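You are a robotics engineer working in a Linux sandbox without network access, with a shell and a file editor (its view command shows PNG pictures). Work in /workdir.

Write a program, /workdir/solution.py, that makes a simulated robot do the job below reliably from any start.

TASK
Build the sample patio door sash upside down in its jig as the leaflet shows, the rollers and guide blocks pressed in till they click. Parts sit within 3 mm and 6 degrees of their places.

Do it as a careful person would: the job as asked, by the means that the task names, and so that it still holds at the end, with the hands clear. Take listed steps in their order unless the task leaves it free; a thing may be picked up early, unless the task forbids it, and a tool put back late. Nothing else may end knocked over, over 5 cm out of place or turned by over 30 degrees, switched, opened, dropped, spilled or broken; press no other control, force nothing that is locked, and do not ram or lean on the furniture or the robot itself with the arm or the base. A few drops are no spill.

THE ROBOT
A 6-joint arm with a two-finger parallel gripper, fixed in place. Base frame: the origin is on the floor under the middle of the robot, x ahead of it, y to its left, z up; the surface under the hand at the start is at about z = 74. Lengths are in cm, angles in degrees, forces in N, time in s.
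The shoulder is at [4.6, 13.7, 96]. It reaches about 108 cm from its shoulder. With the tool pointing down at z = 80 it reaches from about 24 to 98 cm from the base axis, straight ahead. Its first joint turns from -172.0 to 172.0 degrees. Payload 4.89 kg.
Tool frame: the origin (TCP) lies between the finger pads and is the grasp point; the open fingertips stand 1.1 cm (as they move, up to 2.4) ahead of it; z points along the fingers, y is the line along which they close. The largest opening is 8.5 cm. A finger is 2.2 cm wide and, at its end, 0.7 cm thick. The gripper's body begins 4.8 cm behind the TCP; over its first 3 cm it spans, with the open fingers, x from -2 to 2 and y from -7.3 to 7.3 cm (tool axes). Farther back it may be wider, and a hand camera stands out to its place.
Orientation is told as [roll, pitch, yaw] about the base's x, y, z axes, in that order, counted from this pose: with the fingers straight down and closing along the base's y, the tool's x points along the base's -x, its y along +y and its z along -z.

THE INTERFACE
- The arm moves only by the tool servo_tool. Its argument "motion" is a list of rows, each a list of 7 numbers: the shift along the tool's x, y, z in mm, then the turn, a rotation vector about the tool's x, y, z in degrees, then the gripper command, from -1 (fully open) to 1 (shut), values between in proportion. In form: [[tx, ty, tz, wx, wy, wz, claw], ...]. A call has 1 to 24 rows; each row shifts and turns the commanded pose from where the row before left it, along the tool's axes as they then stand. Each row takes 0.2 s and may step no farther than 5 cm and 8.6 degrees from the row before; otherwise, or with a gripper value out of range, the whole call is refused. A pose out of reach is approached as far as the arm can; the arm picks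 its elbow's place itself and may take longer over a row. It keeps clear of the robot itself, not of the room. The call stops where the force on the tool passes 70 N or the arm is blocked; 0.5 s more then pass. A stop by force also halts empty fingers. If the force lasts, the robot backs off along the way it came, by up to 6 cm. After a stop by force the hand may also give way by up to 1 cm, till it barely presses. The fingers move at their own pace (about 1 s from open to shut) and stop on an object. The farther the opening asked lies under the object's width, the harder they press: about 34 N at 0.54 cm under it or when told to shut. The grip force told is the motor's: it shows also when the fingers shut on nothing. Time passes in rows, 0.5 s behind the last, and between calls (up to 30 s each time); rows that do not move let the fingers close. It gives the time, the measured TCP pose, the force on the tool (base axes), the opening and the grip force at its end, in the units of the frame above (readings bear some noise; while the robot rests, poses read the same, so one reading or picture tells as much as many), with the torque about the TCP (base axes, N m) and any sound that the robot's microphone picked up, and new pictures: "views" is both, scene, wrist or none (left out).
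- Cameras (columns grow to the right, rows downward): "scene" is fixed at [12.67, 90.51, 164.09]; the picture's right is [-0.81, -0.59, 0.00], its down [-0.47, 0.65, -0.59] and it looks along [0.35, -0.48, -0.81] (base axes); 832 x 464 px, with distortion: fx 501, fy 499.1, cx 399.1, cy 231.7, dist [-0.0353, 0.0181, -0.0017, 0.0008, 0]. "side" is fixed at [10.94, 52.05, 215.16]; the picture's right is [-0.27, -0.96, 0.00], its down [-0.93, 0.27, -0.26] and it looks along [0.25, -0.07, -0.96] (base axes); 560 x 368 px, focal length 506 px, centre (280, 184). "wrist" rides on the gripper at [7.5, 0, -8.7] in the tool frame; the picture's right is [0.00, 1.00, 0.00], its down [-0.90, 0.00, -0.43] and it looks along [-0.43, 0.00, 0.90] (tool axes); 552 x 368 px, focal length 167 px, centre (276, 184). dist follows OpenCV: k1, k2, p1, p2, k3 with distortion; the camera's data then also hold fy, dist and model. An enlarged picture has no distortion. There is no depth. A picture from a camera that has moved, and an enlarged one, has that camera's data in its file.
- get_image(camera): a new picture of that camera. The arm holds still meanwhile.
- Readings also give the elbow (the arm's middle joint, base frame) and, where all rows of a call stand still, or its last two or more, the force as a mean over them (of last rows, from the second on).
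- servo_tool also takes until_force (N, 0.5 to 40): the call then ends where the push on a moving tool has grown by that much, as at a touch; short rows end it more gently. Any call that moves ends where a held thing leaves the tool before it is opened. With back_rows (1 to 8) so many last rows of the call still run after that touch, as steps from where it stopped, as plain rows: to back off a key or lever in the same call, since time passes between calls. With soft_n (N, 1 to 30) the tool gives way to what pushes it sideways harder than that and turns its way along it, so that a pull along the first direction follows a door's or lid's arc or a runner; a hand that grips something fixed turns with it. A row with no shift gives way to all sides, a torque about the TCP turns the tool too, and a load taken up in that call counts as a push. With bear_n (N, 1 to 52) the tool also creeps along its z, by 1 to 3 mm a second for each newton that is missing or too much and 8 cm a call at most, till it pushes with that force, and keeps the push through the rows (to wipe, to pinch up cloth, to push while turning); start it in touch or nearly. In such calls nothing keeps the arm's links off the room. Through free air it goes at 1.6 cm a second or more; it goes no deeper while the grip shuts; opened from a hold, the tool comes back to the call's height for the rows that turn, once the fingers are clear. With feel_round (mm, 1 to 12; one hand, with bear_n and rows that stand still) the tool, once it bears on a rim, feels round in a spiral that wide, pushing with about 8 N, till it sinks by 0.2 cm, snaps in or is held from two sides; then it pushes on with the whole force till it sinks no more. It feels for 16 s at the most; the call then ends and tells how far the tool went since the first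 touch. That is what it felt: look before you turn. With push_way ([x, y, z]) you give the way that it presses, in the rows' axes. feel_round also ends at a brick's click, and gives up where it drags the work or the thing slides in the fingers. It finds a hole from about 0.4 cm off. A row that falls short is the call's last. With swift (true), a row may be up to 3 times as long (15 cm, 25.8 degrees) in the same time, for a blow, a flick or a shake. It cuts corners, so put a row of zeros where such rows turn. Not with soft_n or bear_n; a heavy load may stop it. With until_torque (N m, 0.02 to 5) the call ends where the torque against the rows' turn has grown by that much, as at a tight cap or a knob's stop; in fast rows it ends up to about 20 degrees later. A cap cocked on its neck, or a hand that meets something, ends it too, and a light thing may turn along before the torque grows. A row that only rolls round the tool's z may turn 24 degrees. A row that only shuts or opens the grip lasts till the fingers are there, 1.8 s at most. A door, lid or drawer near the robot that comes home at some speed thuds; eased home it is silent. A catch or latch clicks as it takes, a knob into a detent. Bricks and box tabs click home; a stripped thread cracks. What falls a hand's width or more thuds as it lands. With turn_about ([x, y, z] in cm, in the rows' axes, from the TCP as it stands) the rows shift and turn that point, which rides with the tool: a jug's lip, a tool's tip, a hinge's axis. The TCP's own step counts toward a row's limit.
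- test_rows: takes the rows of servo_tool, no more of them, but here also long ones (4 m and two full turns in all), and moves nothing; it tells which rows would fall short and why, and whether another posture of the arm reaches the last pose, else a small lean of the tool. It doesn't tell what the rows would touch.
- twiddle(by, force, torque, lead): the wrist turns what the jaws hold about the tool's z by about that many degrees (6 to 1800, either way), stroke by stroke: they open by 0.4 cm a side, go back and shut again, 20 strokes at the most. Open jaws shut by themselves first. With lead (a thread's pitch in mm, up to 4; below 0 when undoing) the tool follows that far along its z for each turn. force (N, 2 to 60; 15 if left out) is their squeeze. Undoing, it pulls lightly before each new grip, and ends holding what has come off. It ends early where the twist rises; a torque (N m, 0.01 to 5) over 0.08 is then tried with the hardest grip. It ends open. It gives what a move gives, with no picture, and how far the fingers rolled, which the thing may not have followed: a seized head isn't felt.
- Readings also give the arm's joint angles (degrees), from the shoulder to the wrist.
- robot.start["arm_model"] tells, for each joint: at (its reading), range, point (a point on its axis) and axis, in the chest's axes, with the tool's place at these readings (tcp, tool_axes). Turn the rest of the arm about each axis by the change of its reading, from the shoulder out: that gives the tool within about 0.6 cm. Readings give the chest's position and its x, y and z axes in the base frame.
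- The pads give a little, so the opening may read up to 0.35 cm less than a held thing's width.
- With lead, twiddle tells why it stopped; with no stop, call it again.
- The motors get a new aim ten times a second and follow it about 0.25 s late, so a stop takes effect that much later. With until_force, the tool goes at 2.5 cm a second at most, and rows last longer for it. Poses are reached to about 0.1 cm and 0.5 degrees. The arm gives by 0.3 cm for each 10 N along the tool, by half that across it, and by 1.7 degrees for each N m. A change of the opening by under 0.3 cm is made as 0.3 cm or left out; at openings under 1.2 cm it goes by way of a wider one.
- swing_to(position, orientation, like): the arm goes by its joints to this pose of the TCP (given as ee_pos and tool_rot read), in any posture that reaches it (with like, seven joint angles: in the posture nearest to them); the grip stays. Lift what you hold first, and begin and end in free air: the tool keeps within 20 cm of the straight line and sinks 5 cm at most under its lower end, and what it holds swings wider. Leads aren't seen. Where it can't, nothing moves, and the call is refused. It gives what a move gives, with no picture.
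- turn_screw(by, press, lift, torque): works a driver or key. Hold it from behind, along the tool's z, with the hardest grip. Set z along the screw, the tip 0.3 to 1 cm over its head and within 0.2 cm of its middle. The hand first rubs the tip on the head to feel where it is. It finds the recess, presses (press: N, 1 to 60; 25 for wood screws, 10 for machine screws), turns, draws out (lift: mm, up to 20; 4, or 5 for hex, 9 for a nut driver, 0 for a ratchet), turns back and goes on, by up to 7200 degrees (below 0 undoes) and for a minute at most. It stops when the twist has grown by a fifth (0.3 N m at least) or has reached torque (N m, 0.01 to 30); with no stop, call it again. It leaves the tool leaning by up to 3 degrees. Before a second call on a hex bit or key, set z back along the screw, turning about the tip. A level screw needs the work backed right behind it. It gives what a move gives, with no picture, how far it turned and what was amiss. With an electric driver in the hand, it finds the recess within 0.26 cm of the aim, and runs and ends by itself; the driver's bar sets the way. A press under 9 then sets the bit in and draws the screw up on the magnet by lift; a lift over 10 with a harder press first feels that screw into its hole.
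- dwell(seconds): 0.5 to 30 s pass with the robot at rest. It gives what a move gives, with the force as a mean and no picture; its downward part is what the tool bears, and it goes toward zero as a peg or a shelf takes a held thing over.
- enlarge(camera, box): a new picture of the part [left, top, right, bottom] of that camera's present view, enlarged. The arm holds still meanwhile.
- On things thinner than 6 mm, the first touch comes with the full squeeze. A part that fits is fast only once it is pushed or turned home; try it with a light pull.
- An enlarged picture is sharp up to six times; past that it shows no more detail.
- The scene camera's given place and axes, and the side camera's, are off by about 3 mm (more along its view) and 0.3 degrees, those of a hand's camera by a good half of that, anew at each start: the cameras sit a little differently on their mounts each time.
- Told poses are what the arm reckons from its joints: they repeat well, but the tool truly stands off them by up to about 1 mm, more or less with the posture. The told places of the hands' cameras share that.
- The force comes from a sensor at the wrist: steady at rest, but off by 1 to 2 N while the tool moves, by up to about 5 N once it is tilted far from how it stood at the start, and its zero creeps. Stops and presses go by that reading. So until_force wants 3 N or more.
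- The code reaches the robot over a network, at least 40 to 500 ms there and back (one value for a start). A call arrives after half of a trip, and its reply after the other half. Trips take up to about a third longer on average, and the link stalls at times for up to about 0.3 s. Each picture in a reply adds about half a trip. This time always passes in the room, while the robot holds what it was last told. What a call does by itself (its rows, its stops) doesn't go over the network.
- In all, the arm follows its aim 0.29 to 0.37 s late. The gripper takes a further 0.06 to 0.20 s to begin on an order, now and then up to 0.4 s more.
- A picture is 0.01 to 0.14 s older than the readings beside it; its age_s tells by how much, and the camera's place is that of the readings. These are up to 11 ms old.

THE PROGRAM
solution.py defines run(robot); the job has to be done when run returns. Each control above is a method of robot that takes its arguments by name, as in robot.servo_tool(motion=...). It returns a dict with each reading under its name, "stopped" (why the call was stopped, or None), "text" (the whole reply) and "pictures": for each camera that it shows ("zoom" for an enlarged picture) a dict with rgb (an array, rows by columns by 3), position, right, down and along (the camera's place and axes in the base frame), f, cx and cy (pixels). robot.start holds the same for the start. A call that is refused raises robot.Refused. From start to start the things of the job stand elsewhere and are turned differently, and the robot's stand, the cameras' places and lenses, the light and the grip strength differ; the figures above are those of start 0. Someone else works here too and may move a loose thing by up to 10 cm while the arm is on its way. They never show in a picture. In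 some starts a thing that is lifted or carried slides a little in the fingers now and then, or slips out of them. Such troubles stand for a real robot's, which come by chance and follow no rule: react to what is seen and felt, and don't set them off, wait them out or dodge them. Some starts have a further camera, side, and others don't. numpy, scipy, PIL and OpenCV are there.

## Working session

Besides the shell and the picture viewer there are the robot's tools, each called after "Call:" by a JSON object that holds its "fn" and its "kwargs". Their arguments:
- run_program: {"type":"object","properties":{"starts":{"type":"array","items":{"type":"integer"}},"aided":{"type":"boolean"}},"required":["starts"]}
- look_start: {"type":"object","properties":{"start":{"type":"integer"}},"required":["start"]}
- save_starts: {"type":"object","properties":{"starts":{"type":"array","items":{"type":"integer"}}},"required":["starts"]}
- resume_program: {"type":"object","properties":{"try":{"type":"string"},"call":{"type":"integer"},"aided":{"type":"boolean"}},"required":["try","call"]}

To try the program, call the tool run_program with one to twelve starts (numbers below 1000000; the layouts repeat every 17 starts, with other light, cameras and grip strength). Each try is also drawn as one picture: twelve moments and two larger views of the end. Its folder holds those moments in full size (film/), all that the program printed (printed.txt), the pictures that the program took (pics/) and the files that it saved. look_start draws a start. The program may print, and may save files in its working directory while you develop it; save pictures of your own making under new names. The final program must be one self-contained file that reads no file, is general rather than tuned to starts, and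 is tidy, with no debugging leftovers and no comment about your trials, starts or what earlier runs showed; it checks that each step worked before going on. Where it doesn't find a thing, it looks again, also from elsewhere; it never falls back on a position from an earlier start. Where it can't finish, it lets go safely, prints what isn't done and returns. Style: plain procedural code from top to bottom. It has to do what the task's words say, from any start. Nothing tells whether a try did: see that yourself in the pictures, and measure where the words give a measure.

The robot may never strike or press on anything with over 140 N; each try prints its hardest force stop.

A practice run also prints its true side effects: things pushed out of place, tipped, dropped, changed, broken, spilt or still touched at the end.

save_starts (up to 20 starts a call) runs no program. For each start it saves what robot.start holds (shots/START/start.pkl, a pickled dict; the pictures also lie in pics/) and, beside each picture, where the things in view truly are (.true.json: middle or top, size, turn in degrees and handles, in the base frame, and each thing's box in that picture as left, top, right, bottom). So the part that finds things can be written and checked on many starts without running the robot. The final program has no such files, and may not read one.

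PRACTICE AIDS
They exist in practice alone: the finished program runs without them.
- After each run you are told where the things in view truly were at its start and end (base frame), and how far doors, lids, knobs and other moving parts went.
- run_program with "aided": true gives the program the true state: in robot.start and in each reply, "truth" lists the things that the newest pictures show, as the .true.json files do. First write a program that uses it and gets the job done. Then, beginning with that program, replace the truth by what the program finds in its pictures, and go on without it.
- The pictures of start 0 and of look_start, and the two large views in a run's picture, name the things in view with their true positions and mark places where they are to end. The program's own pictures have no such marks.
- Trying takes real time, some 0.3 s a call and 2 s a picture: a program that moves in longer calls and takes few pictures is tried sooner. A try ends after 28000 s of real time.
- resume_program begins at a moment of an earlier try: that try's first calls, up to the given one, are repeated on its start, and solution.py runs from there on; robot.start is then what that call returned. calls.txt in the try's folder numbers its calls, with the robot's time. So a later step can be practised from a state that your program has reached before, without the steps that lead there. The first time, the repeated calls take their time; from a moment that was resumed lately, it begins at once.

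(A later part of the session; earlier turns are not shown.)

```bash
cd /workdir && cat src/f_task.py | sed -n 290,550p
```

```text
        thing = world.built[name]
        fit = fit_in_place(FITTINGS[name], thing, views, [0])
        if views and (fit.quality < 0.45 or fit.pose[2, 3] > thing.pose[2, 3] + 0.25):
            world.things = others(world.built.pop(name))
            raise Trouble(f'the {name} is not at its seat')


def finish(step, thing):
    """Sees that a part is in its place, presses it home where that is needed, and counts it as built."""
    thing.pose = goal_of(step)
    views = close_ups(thing)
    fit = max((fit_pose(thing, raised(thing.pose, height), views, (0.05, 0.05, 0.2, 0.5, 0.5, 0.5), (0.3, 0.2, 0.12, 0.08))
               for height in (0, 0.5, 1)), key=lambda fit: fit.quality)
    note('placed', step.name, (fit.pose - thing.pose)[:3, 3], turn_of(inv(thing.pose) @ fit.pose), float(fit.quality), fit.count, versus(thing, fit.pose))  #DEV
    if step.clicks or fit.quality < 0.5 or not same_pose(step.kind, fit.pose, thing.pose, 0.25, 2 if step.kind.half[0] < 3 else 1):
        thing.pose = fit.pose
        press(step, thing)
    else:
        thing.pose = fit_pose(thing, thing.pose, views, (0.05, 0.05, 0, 0, 0, 0.5), (0.3, 0.12, 0.08)).pose
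    count_as_built(step, thing)


def loose_parts():
    return [thing for thing in world.things if not thing.built and thing.kind not in (HOLDER, LEAFLET)]


def shifting_plan(thing):
    """The best way to give a part more room, or None. Each part gets two turns at most."""
    plan = first_with_a_way(shifting_plans(thing)) if thing.shifts < 2 else None
    thing.shifts += plan is not None
    return plan


def plan_for(step):
    """The best next grip for a step. Of several parts it prefers the one that the sash will hem in most."""
    loose = [thing for thing in loose_parts() if thing.kind is step.kind]
    if not loose:
        raise Trouble(f'no {step.kind.name} was found')
    later = [cost_later(thing.kind, thing.pose) * (len(loose) > 1) for thing in loose]
    plans = []
    for planner in (direct_plans, regrip_plans):
        for thing, hemmed in zip(loose, later):
            for plan in planner(thing, goals_of(step)):
                plan.cost += max(later) - hemmed
                plans.append(plan)
        best = first_with_a_way(plans)
        if best and best.cost < HOPELESS:
            break
    neighbours = sorted(loose_parts(), key=lambda thing: min(apart(thing.pose, wanted.pose)[0] for wanted in loose))
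    for thing in neighbours[:len(loose) + 2]:
        best = best or shifting_plan(thing)
    if best is None:
        raise Trouble(f'there is no way to take the {step.name}')
    return best


def plan_for_room():
    """A plan to shift a part that could not be taken from where it is once the sash stands, or None."""
    for thing in loose_parts():
        if thing.kind is not STILE and cost_later(thing.kind, thing.pose) == HOPELESS:
            plan = shifting_plan(thing)
            if plan:
                return plan
    return None


def work_on(step):
    """Moves a part on by one grip: to its place, or to where it can be taken better."""
    plan = (step.name == 'first stile' and plan_for_room()) or plan_for(step)
    note('STEP', step.name, plan.thing.kind.name, float(plan.cost), 'pick', show(plan.thing.pose @ plan.tool), 'place', show(plan.goal.pose @ plan.tool), plan.width, plan.skew, plan.goal.final)  #DEV
    if not pick(plan):
        return
    if plan.goal.final:
        insert(step, plan.goal)
        finish(step, plan.thing)
    else:
        put_down(plan.goal, square=not plan.skew)


# ---------------------------------------------------------------- recovering

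SURVEY_SHIFTS = (0, 4, -4)


def search_all(views):
    for kinds in ([HOLDER], [HEAD_RAIL, ROLLER_RAIL, PANE, STILE], [PEG, ROLLER, GUIDE, SEAL]):
        search(kinds, views)
    find_fallen(views)


def survey(shift):
    """Looks over the bench, forgets the loose things that have gone and finds those that are missing."""
    views = survey_views(shift)
    if right_sash(views):
        raise Trouble('the sash had tipped')
    for thing in world.things:
        if not thing.built and thing.kind is not LEAFLET:
            fit = fit_pose(thing, thing.pose, views, FLAT, (0.3, 0.2))
            thing.pose, thing.quality = fit.pose, fit.quality
            if fit.quality < .6: note('   refit', thing.kind.name, float(fit.quality), versus(thing, fit.pose))  #DEV
    world.things = [t for t in world.things if t.built or t.kind is LEAFLET or t.quality > 0.5]
    search_all(views)
    note('survey: missing', [k.name for k, _ in STOCK if missing(k)], [(t.kind.name, versus(t, t.pose)) for t in world.things if off(t)])  #DEV


def right_sash(views):
    """Pushes the sash upright with the fingers if it has tipped against the side of the jig. Tells whether it had."""
    top = world.built.get('roller rail') or world.built.get('pane')
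    if top is None:
        return False
    foot = world.jig.pose @ frame((0, 0, 0.8))
    fits = [fit_pose(top, foot @ turned(x=lean) @ inv(foot) @ top.pose, views, (0, 0.1, 0.1, 3, 0, 0), (0.8, 0.4, 0.2), foot)
            for lean in (0, -5, 5, -10, 10)]
    leaning = max(fits, key=lambda fit: fit.evidence).pose
    note('lean', apart(leaning, top.pose), np.array([f.evidence for f in fits]), versus(top, leaning))  #DEV
    if apart(leaning, top.pose)[1] < 2.5:
        return False
    grip = frame((0, 0, top.kind.half[2]))
    upright = raised(hand_over(top.pose @ grip, (0, 180)), -2.8)
    between = frame(0.6 * ((leaning - top.pose) @ grip)[:3, 3] * [1, 1, 0]) @ upright
    set_opening(FULL_OPENING)
    travel(raised(between, 7))
    if move(between, upright, step=0.5, until_force=10):
        for opening in np.linspace(7, 2 * top.kind.half[1] + 0.4, 5):
            set_opening(opening)
        set_opening(5)
    move(raised(arm.aim, 7))
    return True


def look_in_place(step):
    """Looks whether a part that is not on the bench has got into its place, and if so finishes the step."""
    thing = part_of(step.kind, goal_of(step))
    views = side_views(apply(thing.pose, (0, 0, step.kind.half[2])))
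    fit = fit_in_place(step, thing, views, np.arange(0, min(step.depth, 2.4), 0.4))
    if fit.quality > 0.45:
        thing.pose, arm.snapped = fit.pose, False
        press(step, thing)
        count_as_built(step, thing)


def lay_aside():
    """Puts the held part on the bench, whichever way it can be put down with the grip that it has."""
    thing = arm.load
    for rest in sorted(resting_places(thing), key=lambda rest: rest.cost + (rest.pose @ inv(arm.hold))[2, 2] * 10):
        tool = rest.pose @ inv(arm.hold)
        if (usable([tool], hand_boxes(arm.opening + 1.2), obstacles(), 0.05)[0]
                and route(arm.aim, raised(tool, rest.rise), carried_boxes(), obstacles())):
            return put_down(rest)
    raise Trouble(f'there is no place to put the {thing.kind.name} down')


def lower_and_release():
    move(raised(arm.aim, world.top - lowest(arm.aim @ carried_boxes())), step=0.5, until_force=4)
    release()


def withdraw():
    """Raises the empty hand above all that is on the bench."""
    rise = max(world.top + 24 - arm.aim[2, 3], 4)
    inward = unit((arm.shoulder - arm.aim[:3, 3]) * [1, 1, 0])
    for shift in ([0, 0, rise], inward * 8 + [0, 0, rise], inward * 16 + [0, 0, rise], [0, 0, 4]):
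        if joints_for(frame(shift) @ arm.aim)[1][0] and route(arm.aim, frame(shift) @ arm.aim, carried_boxes(), obstacles()):
            return travel(frame(shift) @ arm.aim)


def recover(step, count):
    if arm.load:
        lay_aside()
    withdraw()
    survey(SURVEY_SHIFTS[count % 3])
    if missing(step.kind):
        look_in_place(step)


# ---------------------------------------------------------------- the job

def look_around():
    """Finds the bench, the leaflet, the jig and the parts."""
    world.bench = find_bench(world.whole_view)
    unknown = [box((9, 24), (-5, 42), (0, 15)), box((13, 24), (-5, 42), (0, 31)), box((-24, 24), (-42, 42), (0, 15))]
    world.keep_out = np.concatenate([keep_out_around(world.bench), world.bench @ np.array(unknown)])
    for shift in SURVEY_SHIFTS:
        views = survey_views(shift)
        world.things = find_leaflet(views)
        if world.things:
            search([JIG], views)
        if not missing(JIG):
            break
    else:
        raise Trouble('the leaflet and the jig were not found')
    world.jig = world.built['jig'] = world.things[-1]
    world.jig.built, world.jig.place = True, np.eye(4)
    middle = world.jig.pose[:3, 3]
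    calibrate(views + [view for view in (look_from(middle + [0, 0, 28], middle, yaw) for yaw in (-100, -15, 70, 155)) if view])
    world.top = world.bench[2, 3] = world.jig.pose[2, 3]
    world.keep_out = keep_out_around(world.bench)
    search_all(views)
    world.upset = any(missing(kind) for kind, _ in STOCK)


def steps_left():
    return [step for step in STEPS if step.name not in world.built]


def build():
    """Does the steps in their order. After a trouble it looks over the bench again."""
    turns, troubles = collections.Counter(), collections.Counter()
    while steps_left():
        step = steps_left()[0]
        turns[step.name] += 1
        if turns[step.name] > 30 or troubles[step.name] > 7:
            raise Trouble(f'the {step.name} could not be brought to its place')
        try:
            if world.upset:
                recover(step, troubles[step.name] - 1)
                world.upset = False
            else:
                work_on(step)
        except Trouble as trouble:
            print(f'At the {step.name}: {trouble}.')
            note('TROUBLE', trouble)  #DEV
            troubles[step.name] += 1
            world.upset = True
        dump(step.name + ' built' * (step.name in world.built) + ' upset' * world.upset)  #DEV


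def stand_down():
    """Lets go of what is held, on the bench if that can be done, and takes the hand away."""
    for action in (lay_aside, lower_and_release, withdraw):
        try:
            if arm.load or action is withdraw:
                action()
        except (Trouble, robot.Refused) as trouble:
            print('While clearing away:', trouble)


def run(the_robot):
    global robot
    robot = the_robot
    robot = Counted(the_robot)  #DEV
    vars(arm).update(reply=robot.start, claw=-1.0, opening=FULL_OPENING, load=None, snapped=False,
                     mount_error=np.eye(4), shoulder=np.array([6.0, 0, 96]))
    arm.whole_view = view_of(robot.start['pictures']['wrist'], True)
    arm.aim = arm.whole_view.tool
    vars(world).update(top=74.0, scene_error=np.eye(4), things=[], built={}, upset=False)
    world.whole_view = view_of(robot.start['pictures']['scene'], False)
    for kind, _ in STOCK[2:]:
        kind.grips = grips_of(kind)
    try:
        look_around()
        build()
    except (Trouble, robot.Refused) as trouble:
        print('Stopped:', trouble)
    stand_down()
    print('Not done: ' + ', '.join(step.name for step in steps_left()) if steps_left() else 'The sash is built.')
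```

View /workdir/runs/037_start67/film.png

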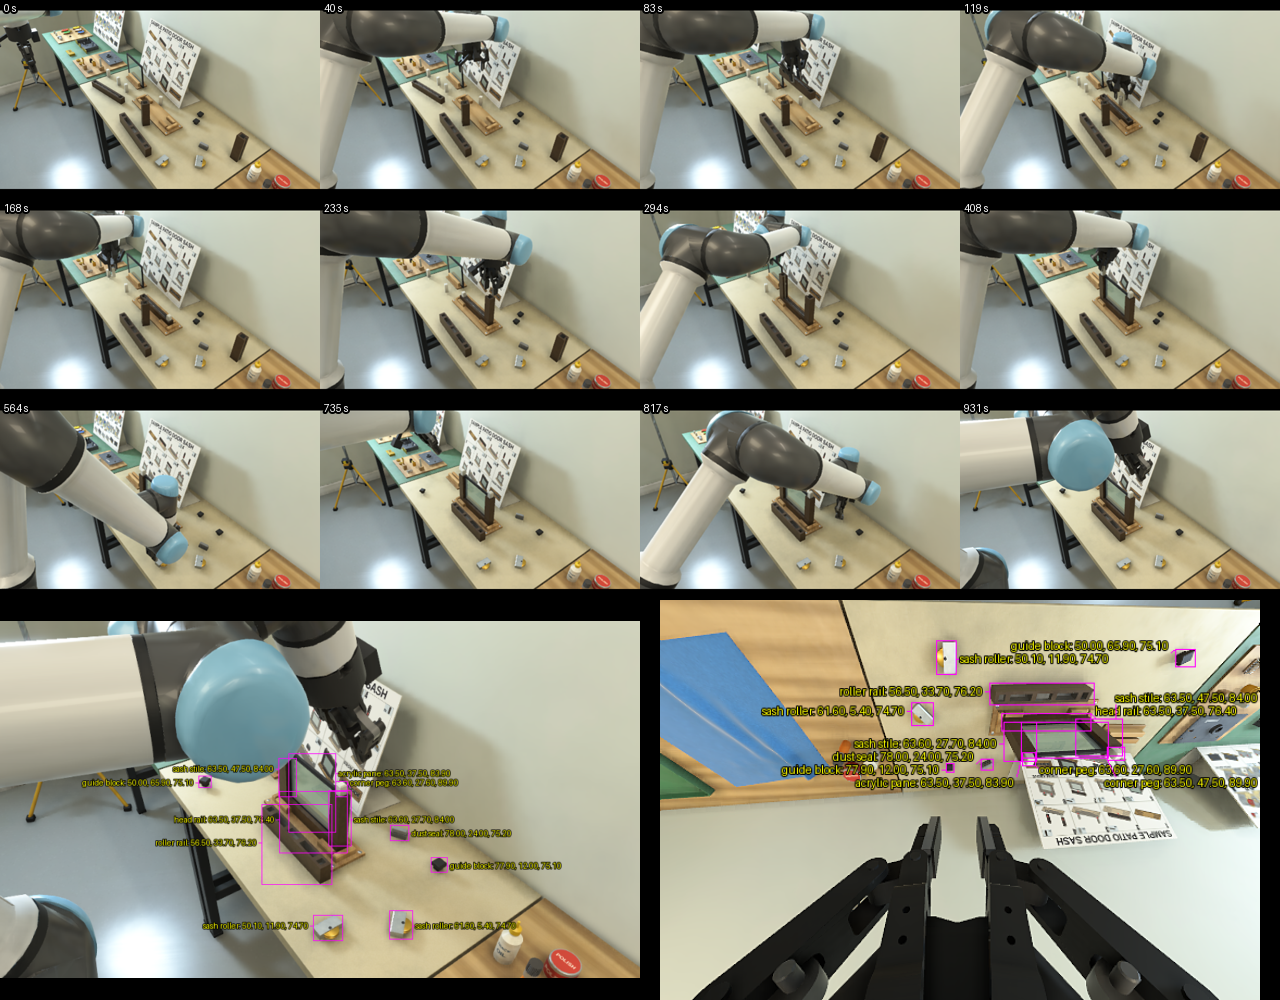

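View /workdir/runs/037_start73/film.png

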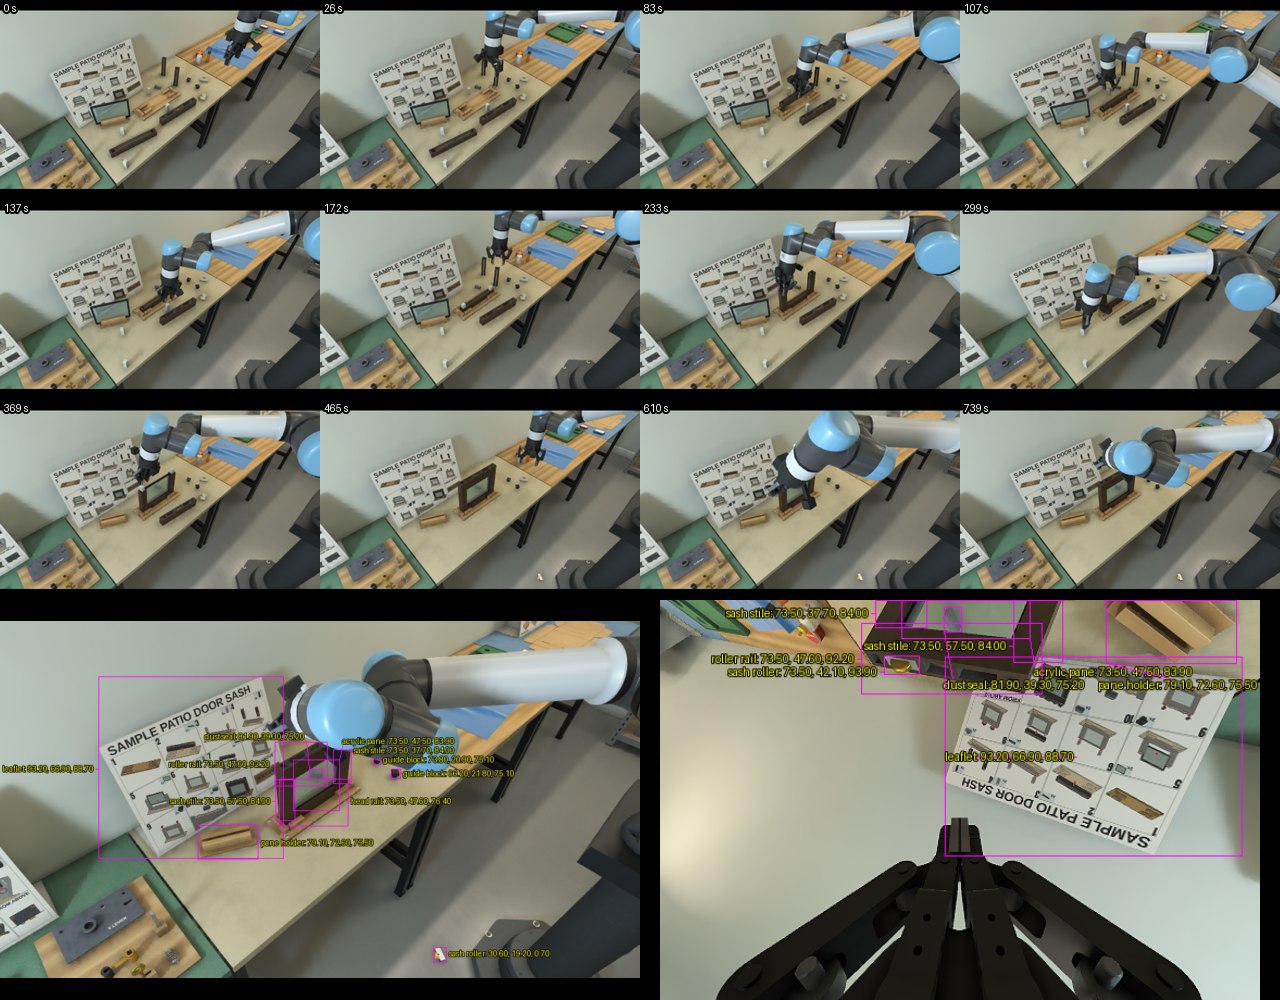

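```bash
cd /workdir && cat src/d_survey.py | sed -n 1,250p
```

```text
# ---------------------------------------------------------------- finding the bench

BENCH_DEPTH, BENCH_WIDTH = 48, 84
BENCH_TINT = np.array([0.05, -0.2])


def tints(image):
    """Brightness, red over green and blue over green, all as logarithms."""
    logs = np.log(image + 10)
    return np.stack([logs.mean(-1), logs[..., 0] - logs[..., 1], logs[..., 2] - logs[..., 1]], -1)


def grid(pose, half_x, half_y, cell):
    x, y = np.meshgrid(*[np.arange(-half + cell / 2, half, cell) for half in (half_x, half_y)], indexing='ij')
    return apply(pose, np.stack([x, y, 0 * x], -1))


def find_bench(view):
    """The pose of the middle of the beige bench top; its x points to the wall."""
    outline = np.zeros((BENCH_DEPTH + 8, BENCH_WIDTH + 8), 'f4')
    outline[4:-4, 4:-4] = 1
    front, sides = np.zeros_like(outline), np.zeros_like(outline)
    front[3:5, 4:-4] = 0.5 / BENCH_WIDTH
    sides[4:-4, [3, 4, -5, -4]] = 0.25 / BENCH_DEPTH
    patch = outline / outline.sum() - 0.5 * (1 - outline) / (1 - outline).sum()
    best = (-np.inf, None)
    for yaw in range(-15, 16, 3):
        points = grid(frame((60, 0, world.top), (0, 0, yaw)), 70, 120, 1)
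        seen = tints(sample(view.image, project(view, points)))
        beige = np.nan_to_num(np.exp(-(((seen[..., 1:] - BENCH_TINT) / 0.11) ** 2).sum(-1) / 2)).astype('f4')
        steps = [np.minimum(np.nan_to_num(norm(np.gradient(seen, axis=k), axis=-1)), 0.15).astype('f4') for k in (0, 1)]
        score = cv2.filter2D(beige, -1, patch) + cv2.filter2D(steps[0], -1, 2 * front) + cv2.filter2D(steps[1], -1, 2 * sides)
        if score.max() > best[0]:
            best = (score.max(), frame(points.reshape(-1, 3)[score.argmax()] - [0.5, 0.5, 0], (0, 0, yaw)))
    note('bench', float(best[0]), show(best[1]))  #DEV
    return best[1]


def keep_out_around(bench):
    """The wall, and the room that things on the neighbouring benches may take up."""
    back, side = BENCH_DEPTH / 2, BENCH_WIDTH / 2
    boxes = [box((back - 0.5, back + 40), (-200, 200), (-70, 150))]
    for sign in (-1, 1):
        boxes += [box((-back, back), sign * np.array([side + 2.5, side + 60]), (0, 11)),
                  box((4, back), sign * np.array([side + 6, side + 60]), (0, 33))]
    return bench @ np.array(boxes)


def looking(eye, target, yaw):
    """The tool pose with the camera at eye and the fingers parallel to its line of sight to the target."""
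    sight = unit(target - eye)
    lean = unit(np.cross([0, 0, -1], sight)) * np.degrees(np.arccos(-sight[2]))
    return frame(eye, lean) @ turned(z=yaw) @ POINTING_DOWN @ frame(-NOMINAL_MOUNT[:3, 3])


def usable(poses, carried, around, margin):
    joints, reached = joints_for(poses)
    boxes = arm_boxes(joints[reached], carried)
    reached[reached] = (clearance(boxes, around) > margin) & (lowest(boxes) > world.top + margin)
    return reached


def look_from(eye, target, yaw, zoom=1.75):
    """A picture of the target from the nearest spot to eye that the arm can get to, or None."""
    inward = unit((arm.shoulder - eye) * [1, 1, 0])
    shifts = sorted((inward * back + [0, 0, up] for back in range(0, 40, 3) for up in range(0, 20, 3)), key=norm)
    poses = np.array([looking(eye + shift, target, yaw) for shift in shifts])
    for pose in poses[usable(poses, carried_boxes(), obstacles(), 2.5)][:3]:
        if route(arm.aim, pose, carried_boxes(), obstacles()):
            travel(pose)
            return photo(zoom, target if zoom > 1.75 else None)
    return None


def survey_views(shift):
    """Pictures of the whole bench from a row of spots before it and a row above it."""
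    spots = [(-25, -28), (6, -30), (6, -6), (-25, -4), (-25, 20), (5, 18), (2, 38), (-25, 40)]
    ends = apply(world.bench, [(0, -30, 0), (0, 30, 0)])
    if norm(ends - arm.aim[:3, 3], axis=1).argmin():
        spots.reverse()
    return with_colours([look_from(apply(world.bench, (x + shift, y - shift, 42)), apply(world.bench, (-5, 0.8 * y, 0)), 0)
                         for x, y in spots])


def calibrate(views):
    """Finds how the hand's camera really sits, from pictures of the jig with the hand turned different ways."""
    solids = [blockers(view, world.jig) for view in views]
    jig = fit_pose(world.jig, world.jig.pose, views[-4:], FLAT, (0.7, 0.5)).pose

    def poses(values):
        return frame(values[:3], values[3:6]), jig @ frame(values[6:9], (0, 0, values[9]))

    def layout(values):
        error, pose = poses(values)
        return [(view, view.told @ error, JIG.shape, pose, s) for view, s in zip(views, solids)]

    def attempt(x, y):
        return fit_edges(layout, [0.1] * 3 + [0.15] * 3 + [1, 1, 0.03, 3], (0.4, 0.3, 0.25, 0.15, 0.1, 0.1), np.r_[x, y, np.zeros(8)])

    values, fits = max(itertools.starmap(attempt, [(0, 0), *rectangle(0.25, 0.25)]), key=lambda fit: fit[1].mean())
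    note('calibration', values, float(fits.mean()))  #DEV
    arm.mount_error, world.jig.pose = poses(values)


def calibrate_scene(view, things):
    """Finds how the fixed camera really looks, from things whose places are known. Tells whether they fit."""
    solids = [blockers(view, thing) for thing in things]

    def error(values):
        return frame(values[:3], values[3:])

    def layout(values):
        return [(view, view.told @ error(values), thing.kind.shape, thing.pose, s) for thing, s in zip(things, solids)]

    tries = [fit_edges(layout, [0.1, 0.1, 0.15, 0.3, 0.3, 0.1], (0.5, 0.3, 0.2, 0.12), np.r_[0, 0, 0, x, y, 0])
             for x, y in itertools.product((-0.6, -0.3, 0, 0.3, 0.6), repeat=2)]
    values, fits = max(tries, key=lambda fit: fit[1].mean())
    note('scene calibration', values, float(fits.mean()), len(fits))  #DEV
    world.scene_error = error(values)
    return fits.mean() > 0.4 and len(fits) > 60


# ---------------------------------------------------------------- finding things on the bench

CELL = 0.25
SLICE = (BENCH_DEPTH / 2 + 3, BENCH_WIDTH / 2 + 9)
FLAT = (1, 1, 0, 0, 0, 8)


def ramp(values, low, high):
    return np.clip((values - low) / (high - low), 0, 1)


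def against_bench(view):
    """The tints of a view, less those of the bare bench nearby."""
    seen = tints(cv2.GaussianBlur(view.image, (0, 0), 0.8))
    on_bench = sample(seen, project(view, grid(world.bench, 23, 41, 0.5))).reshape(-1, 3)
    on_bench = on_bench[norm(on_bench[:, 1:] - BENCH_TINT, axis=1) < 0.2]
    seen -= np.median(on_bench if len(on_bench) > 50 else seen.reshape(-1, 3), 0)
    for _ in range(2):
        small = seen[2::4, 2::4]
        bare = np.exp(-((small / [0.25, 0.035, 0.05]) ** 2).sum(-1, keepdims=True)).astype('f4')
        drift = cv2.GaussianBlur(small * bare, (0, 0), 10) / (cv2.GaussianBlur(bare, (0, 0), 10)[..., None] + 0.02)
        seen -= cv2.resize(drift, seen.shape[1::-1])
    return seen


def colour_maps(view):
    """For each colour, how well a pixel goes with it: 1 if it has it, 0 on the bench, 0.4 on other things."""
    light, red, blue = against_bench(view).transpose(2, 0, 1)
    dark = ramp(3 * (red + blue) - light, 0.5, 0.75) * ramp(light, -0.25, -0.4)
    neutral = ramp(blue - red / 2, 0.05, 0.11)
    silver = neutral * ramp(light, -0.75, -0.55)
    maps = dict(dark=dark, silver=silver, white=silver * ramp(light, -0.3, -0.05), grey=silver * ramp(light, 0.2, 0),
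                wood=ramp(red - blue, 0.12, 0.22) * ramp(light, -1.1, -0.8))
    other = 0.4 * np.max([neutral, *maps.values()], 0)
    return {colour: np.maximum(share, other).astype('f4') for colour, share in maps.items()}


def with_colours(views):
    """The views that could be taken, each with its maps of colours."""
    return [Record(**vars(view), colours=colour_maps(view)) for view in views if view]


def covered(view, boxes):
    """The pixels that some boxes take up."""
    mask = np.zeros(view.image.shape[:2], 'u1')
    camera = camera_of(view)
    corners = np.array(list(itertools.product((-1, 1), repeat=3)))
    lattice = np.array([a + (b - a) * k / 8 for a, b in itertools.combinations(corners, 2) if norm(a - b) == 2 for k in range(9)])
    for some_box in boxes:
        points = apply(some_box, lattice)
        points = points[(points - camera[:3, 3]) @ camera[:3, 2] > 1]
        if len(points):
            cv2.fillConvexPoly(mask, cv2.convexHull(np.round(project(view, points)).astype('i4')), 1)
    return cv2.dilate(mask, np.ones((3, 3))) > 0


def unexplained(view, colour, things):
    """A view's map of a colour, with gaps where the robot and some things are."""
    return np.where(covered(view, [*view.robot, *(t.pose @ b for t in things for b in t.kind.boxes)]), np.nan, view.colours[colour])


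def colour_slice(views, maps, height):
    """How well all views agree on a colour, over a plane at some height above the bench."""
    points = grid(raised(world.bench, height), *SLICE, CELL)
    corners = points[[0, 0, -1, -1], [0, -1, 0, -1]]
    cells = np.array([[0, 0], [1, 0], [0, 1], [1, 1]]) * (np.array(points.shape[1::-1]) - 1)
    logs = []
    for view, share in zip(views, maps):
        camera = camera_of(view)
        lens = np.array([[view.focal[0], 0, view.centre[0]], [0, view.focal[1], view.centre[1]], [0, 0, 1]])
        warp = np.linalg.lstsq(np.c_[cells, np.ones(4)], apply(inv(camera), corners) @ lens.T, rcond=None)[0].T
        logs.append(np.log(0.08 + cv2.warpPerspective(share, warp, points.shape[1::-1], borderValue=np.nan,
                                                      flags=cv2.INTER_LINEAR | cv2.WARP_INVERSE_MAP)))
    count = np.isfinite(logs).sum(0)
    return np.where(count > 0, np.exp((np.nansum(logs, 0) + 0.5 * np.log(0.3)) / (count + 0.5)) - 0.08, 0).astype('f4')


def rectangles_in(plane, half, yaws, wanted, open_sides=(0, 1, 2, 3)):
    """Where rectangles of a size stand out from a slice: (score, pose on the bench), best first."""
    span = int(norm(plane.shape)) + 1
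    inner = np.maximum(np.round((np.array(half) - 0.2) / CELL).astype(int), 1)
    near = inner + 3
    far = near + 3
    strips = [(near[0], far[0], -inner[1], inner[1]), (-far[0], -near[0], -inner[1], inner[1]),
              (-inner[0], inner[0], near[1], far[1]), (-inner[0], inner[0], -far[1], -near[1])]
    peaks, edge = [], far.max()
    for yaw in yaws:
        warp = cv2.getRotationMatrix2D((span / 2 - 0.5, span / 2 - 0.5), yaw, 1)
        warp[:, 2] += np.array(plane.shape[::-1]) / 2 - span / 2
        sums = cv2.integral(np.pad(cv2.warpAffine(plane, warp, (span, span), flags=cv2.INTER_LINEAR | cv2.WARP_INVERSE_MAP), edge),
                            sdepth=cv2.CV_32F)

        def mean(top, bottom, left, right):
            a, b, c, d = (sums[edge + i:edge + i + span, edge + j:edge + j + span] for i in (top, bottom) for j in (left, right))
            return (a - b - c + d) / ((bottom - top) * (right - left))

        sides = np.array([mean(*strips[k]) for k in open_sides])
        score = mean(-inner[0], inner[0], -inner[1], inner[1]) - 0.5 * (sides.max(0) + sides.mean(0))
        for _ in range(wanted):
            _, best, _, (column, row) = cv2.minMaxLoc(score)
            cv2.circle(score, (column, row), int(max(inner.min() * 2, inner.max(), 6)), -1, -1)
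            peaks.append((best, world.bench @ turned(z=yaw) @ frame(np.array([row - span / 2, column - span / 2, 0]) * CELL)))
    chosen = []
    for score, pose in sorted(peaks, key=lambda peak: -peak[0]):
        if score > 0.15 and all(norm(pose[:3, 3] - other[:3, 3]) > max(min(half), 0.5 * max(half), 1.5) for _, other in chosen):
            chosen.append((score, pose))
    return chosen[:wanted]


def part_of(kind, pose):
    return Record(kind=kind, pose=pose, built=False, doubtful=False, merit=0, shifts=0)


def same_pose(kind, a, b, distance=0.5, angle=10):
    return any((apart(a, b @ turn) < (distance, angle)).all() for turn in kind.alike)


def resting_ways(kind):
    """Turns that bring each axis of a thing up, leaving out those that make no difference."""
    if kind in (JIG, HOLDER):
        return [turned()]
    return [turned(), turned(x=90), turned(y=90)][:2 if kind.half[0] == kind.half[1] else 3]


def standing(kind, way, foot):
    """The pose of a thing that stands in a way on a spot."""
```

```bash
cd /workdir && cat src/d_survey.py | sed -n 250,480p; cat dev/hooks.py dev/m_res.py dev/m_drop.py dev/m_pane0.py dev/build.py
```

```text
    """The pose of a thing that stands in a way on a spot."""
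    return foot @ frame((0, 0, np.abs(way[2, :3]) @ kind.half)) @ way


def on_wheel(kind, pose):
    return kind is ROLLER and pose[2, 2] < -0.5


def nearest_way(kind, pose):
    """The way of standing on a face that is most like a pose."""
    return max((way for way in FACES_UP if not on_wheel(kind, way)), key=lambda way: way[2, :3] @ pose[2, :3])


def underside(kind, pose):
    return apply(pose, kind.shape.edges[:, 0])[:, 2].min()


def flips(kind, pose, slack=0.01):
    """The pose of a thing, and the different ones in which it takes up the same room, give or take slack."""
    half, poses = extent(kind.bulk), [pose]
    for turn in [] if kind in (JIG, HOLDER) else CUBE_TURNS:
        other = pose @ frame(kind.bulk[:3, 3]) @ turn @ frame(-kind.bulk[:3, 3])
        other = raised(other, lowest(pose @ kind.bulk[None]) - lowest(other @ kind.bulk[None]))
        fills = np.abs(extent(turn @ kind.bulk) - half).max() < slack
        if fills and underside(kind, other) > world.top - 0.7 and not any(same_pose(kind, other, p) for p in poses):
            poses.append(other)
    return poses


def colour_at(point, colour, views):
    shares = [sample(view.colours[colour], project(view, point)[None, None])[0, 0] for view in views]
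    return np.mean([share for share in shares if np.isfinite(share)] or [0])


def best_fit(thing, poses, views, spread, reaches):
    """The best fit of a thing from several first guesses, whichever way round it is.

    A roller's wheel has to show its colour. The seal looks much the same upside down, which is the less likely way.
    """
    def worth(fit):
        wheel = colour_at(apply(fit.pose, (0, 0, 1.2)), 'wood', views) if thing.kind is ROLLER else 1
        inverted = thing.kind is SEAL and fit.pose[2, 2] < -0.5
        return fit.evidence - abs(fit.evidence) * (0.7 * (1 - wheel) + 0.22 * inverted)

    rough = max((fit_pose(thing, pose, views, spread, reaches[:-1]) for pose in poses), key=lambda fit: fit.evidence)
    return max((fit_pose(thing, pose, views, spread, reaches[1:]) for pose in flips(thing.kind, rough.pose)), key=worth)


def candidates(kind, way, views, maps, wanted):
    """Things of a kind that may be resting in a way, each with a merit."""
    bulk = standing(kind, way, np.eye(4)) @ kind.bulk
    half = extent(bulk)
    plane = colour_slice(views, maps, bulk[2, 3] + half[2] - 0.15)
    period = 90 if half[0] == half[1] else 180
    spots = rectangles_in(plane, half[:2], np.arange(0, period, np.clip(np.degrees(0.4 / half[:2].max()), 2, 12)), wanted)
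    if half[:2].max() < 1.3 * half[:2].min() < 3:
        nudges = [turned(z=yaw) for yaw in range(0, period, 30)]
    else:
        nudges = [frame(np.eye(3)[half[:2].argmin()] * shift) for shift in (0, -0.45, 0.45)]
        nudges += [turned(z=yaw) for yaw in (-3, 3) if half[:2].max() > 4]
    upright_pane = kind is PANE and way[2, 2] > 0.5
    if upright_pane:
        spots += [(0.8, raised(t.pose, HOLDER_FLOOR)) for t in world.things if t.kind is HOLDER]
        nudges = [frame((shift, 0, 0), (lean, 0, 0)) for shift in (0, -0.8, 0.8) for lean in (-2, 2)]
    found = []
    for score, spot in spots:
        thing = part_of(kind, spot)
        poses = [standing(kind, way, spot @ nudge @ frame(bulk[:3, 3] * [-1, -1, 0])) for nudge in nudges]
        fit = best_fit(thing, poses, views, (1, 1, 0, 2, 2, 8) if upright_pane else FLAT, (0.6, 0.35, 0.2))
        thing.pose, thing.quality, thing.merit = fit.pose, fit.quality, score * fit.quality ** 2
        if abs(apply(inv(world.bench), fit.pose[:3, 3])[0]) < BENCH_DEPTH / 2 - 0.3:
            found.append(thing)
    return found


def missing(kind):
    return dict((k.name, count) for k, count in STOCK)[kind.name] - sum(t.kind is kind for t in world.things)


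def search(kinds, views):
    """Adds to the known things those of the kinds that the views show."""
    for _ in range(2):
        maps = {kind.name: [unexplained(view, kind.colour, world.things) for view in views] for kind in kinds if missing(kind)}
        found = [thing for kind in kinds if missing(kind) for way in resting_ways(kind)
                 for thing in candidates(kind, way, views, maps[kind.name], missing(kind) + 1)]
        count = len(world.things)
        for thing in sorted(found, key=lambda t: -t.merit):
            taken = [t.pose @ t.kind.boxes for t in world.things if {t.kind.name, thing.kind.name} != {PANE.name, HOLDER.name}]
            free = clearance((thing.pose @ thing.kind.boxes)[None], np.concatenate(taken))[0] > -0.3
            if free and thing.merit > .04: note('   cand', thing.kind.name, show(thing.pose), float(thing.quality), float(thing.merit), missing(thing.kind))  #DEV
            if free and missing(thing.kind) and thing.quality > 0.42 and thing.merit > 0.08:
                thing.doubtful = thing.quality < 0.55 and thing.kind not in (JIG, HOLDER)
                world.things.append(thing)
        if len(world.things) == count:
            break


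def find_leaflet(views):
    """The leaflet in a list, which is empty if the views do not show it."""
    plane = colour_slice(views, [view.colours['silver'] for view in views], 0.5)
    leaflet = part_of(LEAFLET, world.bench)
    for score, spot in rectangles_in(plane, (1.5, 21), np.arange(-30, 31, 2), 4, open_sides=(1, 3)):
        fit = fit_pose(leaflet, spot @ frame((-1.5, 0, 0)), views, FLAT, (1.5, 1, 0.6, 0.3))
        if abs(apply(inv(world.bench), fit.pose[:3, 3])[0]) < BENCH_DEPTH / 2 - 5 and score * fit.quality > leaflet.merit:
            leaflet.pose, leaflet.merit = fit.pose, score * fit.quality
    return [leaflet] if leaflet.merit > 0.1 else []


# ---------------------------------------------------------------- finding parts that have fallen

FREE = (0.5, 0.5, 0.5, 8, 8, 8)


def skin_of(kind):
    """Spots on the faces that have a part's colour, and their normals, scaled by each spot's share of the outline."""
    spots, normals = [], []
    for face in (some_box @ turn for some_box in kind.opaque[:1 if kind is ROLLER else None] for turn in FACES_UP):
        half = norm(face[:3, :2], axis=0)
        steps = [(np.arange(count) + 0.5) / count * 2 - 1 for count in np.clip(np.round(half / 0.35), 1, 10)]
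        on_face = apply(face, list(itertools.product(*steps, [1])))
        spots += [*on_face]
        normals += [unit(face[:3, 2]) * half.prod() / len(on_face)] * len(on_face)
    return np.array(spots), 4 * np.array(normals) / norm(normals, axis=1).sum()


def stray_colour(kind, views):
    """For each view, where a part's colour shows against the bench, the jig or the holder and is not accounted for."""
    things, top = [t for t in world.things if t.kind.colour != 'wood'], world.bench @ box((-24, 24), (-42, 42), (-0.1, 0))
    return [np.where(covered(view, [top]), unexplained(view, kind.colour, things), np.nan) for view in views]


def stray_spots(kind, views):
    """The few spots on or a little over the bench that have a part's colour from all sides."""
    heights, maps = (0.6, 1.6, 2.8, 4.2, 6), stray_colour(kind, views)
    shares = np.array([cv2.blur(colour_slice(views, maps, height), (4, 4)) for height in heights]).ravel()
    points = np.array([grid(raised(world.bench, height), *SLICE, CELL) for height in heights]).reshape(-1, 3)
    spots = []
    while len(spots) < 3 and shares.max() > 0.4:
        spots.append(points[shares.argmax()])
        shares[norm((points - spots[-1])[:, :2], axis=1) < 1.5 + kind.half.max()] = 0
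    return spots


def best_covers(kind, spot, views):
    """The poses at a spot in which a part's outline best covers its colour, found by trial, and how well they do."""
    spots, normals = skin_of(kind)
    maps = [np.nan_to_num(2 * share - 1, nan=-0.1) for share in stray_colour(kind, views)]
    chance = np.random.default_rng(0)
    levers = np.sqrt((spots ** 2).sum(1).mean() - (spots ** 2).mean(0))

    def cover(turns, places):
        points = spots @ turns.transpose(0, 2, 1) + places[:, None]
        sunk = np.maximum(world.top - points[..., 2].min(1), 0)
        points[..., 2] += sunk[:, None]
        places[:, 2] += sunk
        areas = np.array([np.einsum('pij,pi->pj', turns, unit(camera_of(view)[:3, 3] - places)) @ normals.T for view in views]).clip(0)
        return (areas * [sample(share, project(view, points), 0) for view, share in zip(views, maps)]).sum(2).mean(0)

    turns = Rotation.from_quat(chance.normal(size=(4000, 4))).as_matrix()
    places = spot - np.einsum('pij,pj->pi', turns, chance.choice(spots, 4000)) + chance.normal(0, 0.4, (4000, 3))
    best = cover(turns, places).argsort()[-12:]
    for noise in np.geomspace(0.6, 0.06, 14):
        steps = chance.normal(0, noise, (12, 50, 6)) * (np.arange(50) > 0)[:, None]
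        turns = turns[best].repeat(50, 0) @ Rotation.from_rotvec(steps[..., 3:].reshape(-1, 3) / levers).as_matrix()
        places = (places[best, None] + 0.6 * steps[..., :3]).reshape(-1, 3)
        covers = cover(turns, places)
        best = covers.reshape(12, 50).argmax(1) + 50 * np.arange(12)
    best = best[np.argsort(-covers[best])[:6]]
    return [np.r_[np.c_[turns[k], places[k]], [[0, 0, 0, 1]]] for k in best], covers[best[0]]


def could_rest(kind, pose):
    """Whether a part at a pose is over the bench, stands on something and is not inside anything."""
    gap = clearance((pose @ kind.boxes)[None], np.concatenate([t.pose @ t.kind.boxes for t in world.things]))[0]
    over_bench = (np.abs(apply(inv(world.bench), pose[:3, 3])[:2]) < (BENCH_DEPTH / 2 + 0.5, BENCH_WIDTH / 2 + 3)).all()
    return over_bench and gap > -0.9 and min(gap, underside(kind, pose) - world.top) < 0.7


def locate(kind, spot, views):
    """A part at a spot in whatever pose fits best. It lies flat on the bench if it nearly does."""
    poses, cover = best_covers(kind, spot, views)
    thing = part_of(kind, poses[0])
    fit = best_fit(thing, poses, views, FREE, (0.5, 0.3, 0.2, 0.12))
    way = nearest_way(kind, fit.pose)
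    flat = standing(kind, way, level(fit.pose @ inv(way), world.top))
    if (apart(flat, fit.pose) < (0.8, 20)).all():
        flat = best_fit(thing, [flat], views, FLAT, (0.5, 0.3, 0.2, 0.12))
        fit = flat if flat.quality > 0.9 * fit.quality else fit
    thing.pose, thing.quality, thing.merit = fit.pose, fit.quality, max(cover, 0) * fit.quality * could_rest(kind, fit.pose)
    note('   locate', kind.name, len(views), show(fit.pose), 'cover', float(cover), 'q', float(fit.quality), fit.count, 'merit', float(thing.merit), versus(thing, fit.pose))  #DEV
    return thing


def views_round(spot, large):
    """Close pictures of a spot from the sides from which it can be seen."""
    solids = [solid_of(t.pose @ b) for t in world.things for b in t.kind.boxes]
    eyes = [spot + (32 if large else 24) * turned(z=yaw)[:3, :3] @ unit(np.array([0.7, 0, 1])) for yaw in range(0, 360, 45)]
    eyes = [eye for eye in eyes if not hidden(spot[None] + [0, 0, 0.5], eye, solids)[0]]
    eyes = [spot + [0, 0, 30]] + eyes[::2 if len(eyes) > 5 else 1]
    return with_colours([look_from(eye, spot, 0, 1.8 if large else 3) for eye in eyes])


def find_fallen(views):
    """Takes a close look at the parts that are in doubt, and at spots where a missing part may lie in any pose."""
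    checked = []
    for _ in range(8):
        guesses = [t for t in world.things if t.doubtful]
        guesses = guesses or [locate(kind, spot, views) for kind, _ in STOCK[2:] if missing(kind) for spot in stray_spots(kind, views)]
        guesses = [t for t in guesses if t.doubtful or (t.merit > 0.03 and all(apart(t.pose, pose)[0] > 2 for pose in checked))]
        if not guesses:
            return
        guess = max(guesses, key=lambda t: t.merit)
        checked.append(guess.pose)
        world.things = others(guess)
        unseen = box((-24, 24), (-42, 42), (0, 14 if missing(STILE) or missing(PANE) else 4))
        world.keep_out = np.array([*world.keep_out, *guess.pose @ guess.kind.boxes, world.bench @ unseen])
        close = views_round(guess.pose[:3, 3], guess.kind.half.max() > 3)
        world.keep_out = keep_out_around(world.bench)
        spot = apply(guess.pose, guess.kind.opaque[0][:3, 3])
        found = [locate(kind, spot, close) for kind, _ in STOCK[2:] if missing(kind) and close]
        best = max(found, key=lambda t: t.merit, default=None)
        if best and best.merit > (0.12 if best.quality > 0.5 else 0.2):
            world.things.append(best)


import time as _time, warnings; warnings.filterwarnings("ignore", "Gimbal")
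np.set_printoptions(precision=2, suppress=True, linewidth=200)
_log = Record(f=None, t0=_time.process_time())
def note(*a):
    if _log.f is None: _log.f = open('o.txt', 'w', buffering=1)
    print('[%.0f]' % (_time.process_time() - _log.t0), *[('%.2f' % v if isinstance(v, float) else v) for v in a], file=_log.f)
def brief(r):
    ex = [l for l in r['text'].split('\n') if l.split(':')[0] not in ('time','ee_pos','tool_rot','ft_force','torque','gripper_width','gripper_force','joint angles','elbow','chest position','chest axes','mean force',"joints allow a turn about the tool's z of") and not l.startswith('stopped')]
    return 't%s %s %s F%s w%s %s %s' % (r['time'], r['ee_pos'], r['tool_rot'], r['ft_force'], r['gripper_width'], (r['stopped'] or '')[:90], ' '.join(ex) + (' KEYS %s' % [(k, r[k]) for k in r if k not in ('text','pictures','truth') and 'snap' in str(r[k])] if 'snap' in r['text'] else ''))
def show(T):
    return '%s %s' % (np.round(T[:3, 3], 2), np.round(Rotation.from_matrix(T[:3, :3]).as_euler('xyz', degrees=True), 1))
def keep(name, obj):
    import pickle; pickle.dump(obj, open(name + '.pkl', 'wb'))
_TN={'head rail':'head rail','corner peg':'corner peg','stile':'sash stile','pane':'acrylic pane','roller rail':'roller rail','dust seal':'dust seal','roller':'sash roller','guide block':'guide block','pane holder':'pane holder'}
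def versus(thing, pose):
    c = [t for t in (getattr(world, 'truth', None) or []) if t['name'] == _TN.get(thing.kind.name)]
    if not c: return ''
    t = min(c, key=lambda t: norm(t['centre'] - pose[:3, 3]))
    return 'ERR %s yaw %.1f/%s tilt %.1f/%s' % (np.round(pose[:3, 3] - t['centre'], 2), np.degrees(np.arctan2(pose[1, 0], pose[0, 0])), t['yaw'], np.degrees(np.arccos(min(1, abs(pose[2, 2])))), t['tilt'])
class Counted:
    def __init__(s, r, n=0): s.r = r; s.n = n; s.start = r.start; s.Refused = r.Refused
    def __getattr__(s, k):
        f = getattr(s.r, k)
        def g(**a):
            s.n += 1; out = f(**a)
            if isinstance(out, dict) and out.get('truth'): world.truth = out['truth']
            return out
        return g
def _kinds(): return {k.name: k for k in (HEAD_RAIL, ROLLER_RAIL, PEG, STILE, PANE, ROLLER, GUIDE, SEAL, JIG, HOLDER, LEAFLET)}
def dump(tag):
    import pickle
    K = {id(k): n for n, k in _kinds().items()}; K.update({id(s): i for i, s in enumerate(STEPS)})
    class P(pickle.Pickler):
        def persistent_id(s, o):
            if isinstance(o, Record) and id(o) in K: return K[id(o)]
            if isinstance(o, np.ndarray) and o.size > 50000: return 'z' + ' '.join(map(str, o.shape))
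    P(open('s_%03d.pkl' % robot.n, 'wb')).dump((vars(arm), vars(world), robot.n)); note('DUMP', robot.n, tag)
def restore(path):
    import pickle
    class U(pickle.Unpickler):
        def persistent_load(s, n): return STEPS[n] if isinstance(n, int) else np.zeros((368, 552, 3), 'f4') if n == 'none' else np.zeros(list(map(int, n[1:].split())), 'f4') if n[0] == 'z' else _kinds()[n]
    a, w, n = U(open(path, 'rb')).load(); vars(arm).update(a); vars(world).update(w)
    for kind, _ in STOCK[2:]: kind.grips = grips_of(kind)
    for t in world.things: vars(t).setdefault('doubtful', False)
    return n
def off(t):
    c = [u for u in (getattr(world, 'truth', None) or []) if u['name'] == _TN.get(t.kind.name)]
    return c and t.kind is not HOLDER and 0.4 < min(norm(u['centre'] - t.pose[:3, 3]) for u in c) < 6
def resume(the_robot, path):
    global robot
    robot = Counted(the_robot, restore(path))
def run(the_robot):
    import glob, pickle
    here = np.array(the_robot.start['ee_pos'])
    for path in RESUME:
        resume(the_robot, path)
        if norm(arm.aim[:3, 3] - here) < 0.5: break
    else: raise SystemExit('no dump fits')
    if not hasattr(world, 'whole_view'):
        world.whole_view = view_of(robot.get_image(camera='scene')['pictures']['scene'], False)
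    try:
        body()
    except (Trouble, robot.Refused) as trouble:
        print('Stopped:', trouble)
    stand_down()
    print('left', [step.name for step in STEPS if step.name not in world.built])
_send, _travel = send, travel
_drop = Record(after=None, rng=None, counts={})
def travel(goal):
    if arm.load and not getattr(arm.load, 'safe', False):
        k = arm.load.kind.name
        key = (k, len(world.built))
        if _drop.rng.random() < CHANCE.get(k, 0) and _drop.counts.get(key, 0) < MOST:
            _drop.counts[key] = _drop.counts.get(key, 0) + 1
            c = route(arm.aim, goal, carried_boxes(), obstacles())
            n = sum(len(sweep(a, b, 3)) for a, b in zip(c, c[1:])) if c else 1
            _drop.after = 1 + int(_drop.rng.integers(max(1, min(n - 2, 24))))
    try: _travel(goal)
    finally: _drop.after = None
def send(poses, options):
    if _drop.after is None or not arm.load: return _send(poses, options)
    if len(poses) <= _drop.after - 1:
        _drop.after -= len(poses); return _send(poses, options)
    n, _drop.after = _drop.after, None
    _send(poses[:n], options)
    note('DROP', arm.load.kind.name, show(arm.aim @ arm.hold))
    arm.claw = float(np.clip(1 - 2 * (arm.opening + 1) / FULL_OPENING, -1, 1)); _send(poses[n:n + 3] or [arm.aim], {})
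    _send([arm.aim] * 3, {}); arm.claw = 1.0; _send([arm.aim] * 6, {})
    return _send([arm.aim], {})
def build_all():
    """like build, but goes on past independent steps that fail"""
    _drop.rng = np.random.default_rng(SEED + int(world.bench[0, 3] * 7 + world.bench[1, 3] * 100))
    while True:
        try: return build()
        except Trouble as t:
            step = next(s for s in STEPS if s.name not in world.built)
            note('FAILED', step.name, t); print('FAILED', step.name, t)
            if step.kind not in (ROLLER, GUIDE, SEAL): raise
            world.built[step.name] = None; world.upset = True
CHANCE={'pane':1}; MOST=1; SEED=1
def build():
    _drop.rng = np.random.default_rng(SEED + int(world.bench[0, 3] * 7 + world.bench[1, 3] * 100))
    for step in STEPS[:6]:
        for _ in range(12):
            if step.name in world.built: break
            try:
                if world.upset:
                    recover(step, 0); world.upset = False
                    if step.kind is PANE and _drop.counts:
                        note('FOUND', [(show(t.pose), versus(t, t.pose)) for t in world.things if t.kind is PANE]); dump('found'); return
                else: work_on(step)
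            except Trouble as t:
                note('TROUBLE', t); world.upset = True; dump('trouble')
import sys,glob,re
final='--final' in sys.argv; args=[a for a in sys.argv[1:] if not a.startswith('--')]
out='solution.py'
for a in sys.argv:
    if a.startswith('--out='): out=a[6:]
src=''.join(open(f).read() for f in sorted(glob.glob('/workdir/src/*.py')))
if final: src=''.join(l for l in src.splitlines(True) if not l.rstrip().endswith('#DEV'))
else: src+=open('/workdir/dev/hooks.py').read()+''.join('\n\n'+open(a).read() for a in args)
open('/workdir/'+out,'w').write(src); compile(src,out,'exec'); print(out,len(src.splitlines()),'lines')
```

```bash
cd /workdir && head -c 1500 runs/037_start73/calls.txt; echo; grep -n "left the tool\|thud" runs/037_start73/calls.txt | cut -c1-300; ls runs/037_start73 runs/037_start73/film; cat runs/037_start73/printed.txt | head
```

```text
1 3.5 s servo_tool
2 3.5 s enlarge
3 5.9 s servo_tool
4 6.0 s enlarge
5 8.2 s servo_tool
6 8.2 s enlarge
7 10.2 s servo_tool
8 10.3 s enlarge
9 13.6 s servo_tool
10 13.7 s enlarge
11 16.6 s servo_tool
12 16.7 s enlarge
13 18.5 s servo_tool
14 18.6 s enlarge
15 20.7 s servo_tool
16 20.8 s enlarge
17 25.8 s servo_tool
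18 25.8 s enlarge
19 29.2 s servo_tool
20 29.3 s enlarge
21 32.7 s servo_tool
22 32.8 s enlarge
23 36.2 s servo_tool
24 36.2 s enlarge
25 50.3 s servo_tool
26 53.5 s servo_tool
27 59.2 s servo_tool
28 61.2 s servo_tool
29 62.5 s servo_tool
30 62.6 s enlarge
31 64.0 s servo_tool
32 67.0 s servo_tool
33 68.5 s servo_tool
34 69.7 s servo_tool
35 71.7 s servo_tool
36 82.6 s servo_tool
37 83.9 s servo_tool
38 84.0 s enlarge
39 85.1 s servo_tool
40 86.5 s servo_tool
41 89.6 s servo_tool
42 91.4 s servo_tool
43 93.8 s servo_tool
44 95.9 s servo_tool
45 97.3 s servo_tool
46 97.3 s enlarge
47 99.2 s servo_tool
48 101.5 s servo_tool
49 102.9 s servo_tool
50 102.9 s enlarge
51 104.3 s servo_tool
52 106.9 s servo_tool
53 108.6 s servo_tool
54 109.8 s servo_tool
55 112.3 s servo_tool
56 114.1 s servo_tool
57 115.4 s servo_tool
58 115.5 s enlarge
59 116.6 s servo_tool
60 117.9 s servo_tool
61 121.1 s servo_tool
62 123.7 s servo_tool
63 125.4 s servo_tool
64 127.6 s servo_tool
65 128.9 s servo_tool
66 129.0 s enlarge
67 130.7 s servo_tool
68 132.1 s servo_tool
69 136.6 s servo_tool
70 138.0 s servo_tool
71 138.1 s enlarge
72 139.4 s servo_tool
73 141.8 s servo_tool
74 143.3 s se
runs/037_start73:
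calls.txt
film
film.png
pics
printed.txt
solution.py

runs/037_start73/film:
00_0s.png
01_26s.png
02_83s.png
03_107s.png
04_137s.png
05_172s.png
06_233s.png
07_299s.png
08_369s.png
09_465s.png
10_610s.png
11_739s.png
At the first roller: the roller slipped out of the fingers.
At the second roller: no roller was found.
At the second roller: no roller was found.
At the second roller: no roller was found.
At the second roller: no roller was found.
At the second roller: no roller was found.
At the second roller: no roller was found.
At the second roller: no roller was found.
At the second roller: no roller was found.
Stopped: the second roller could not be brought to its place
```

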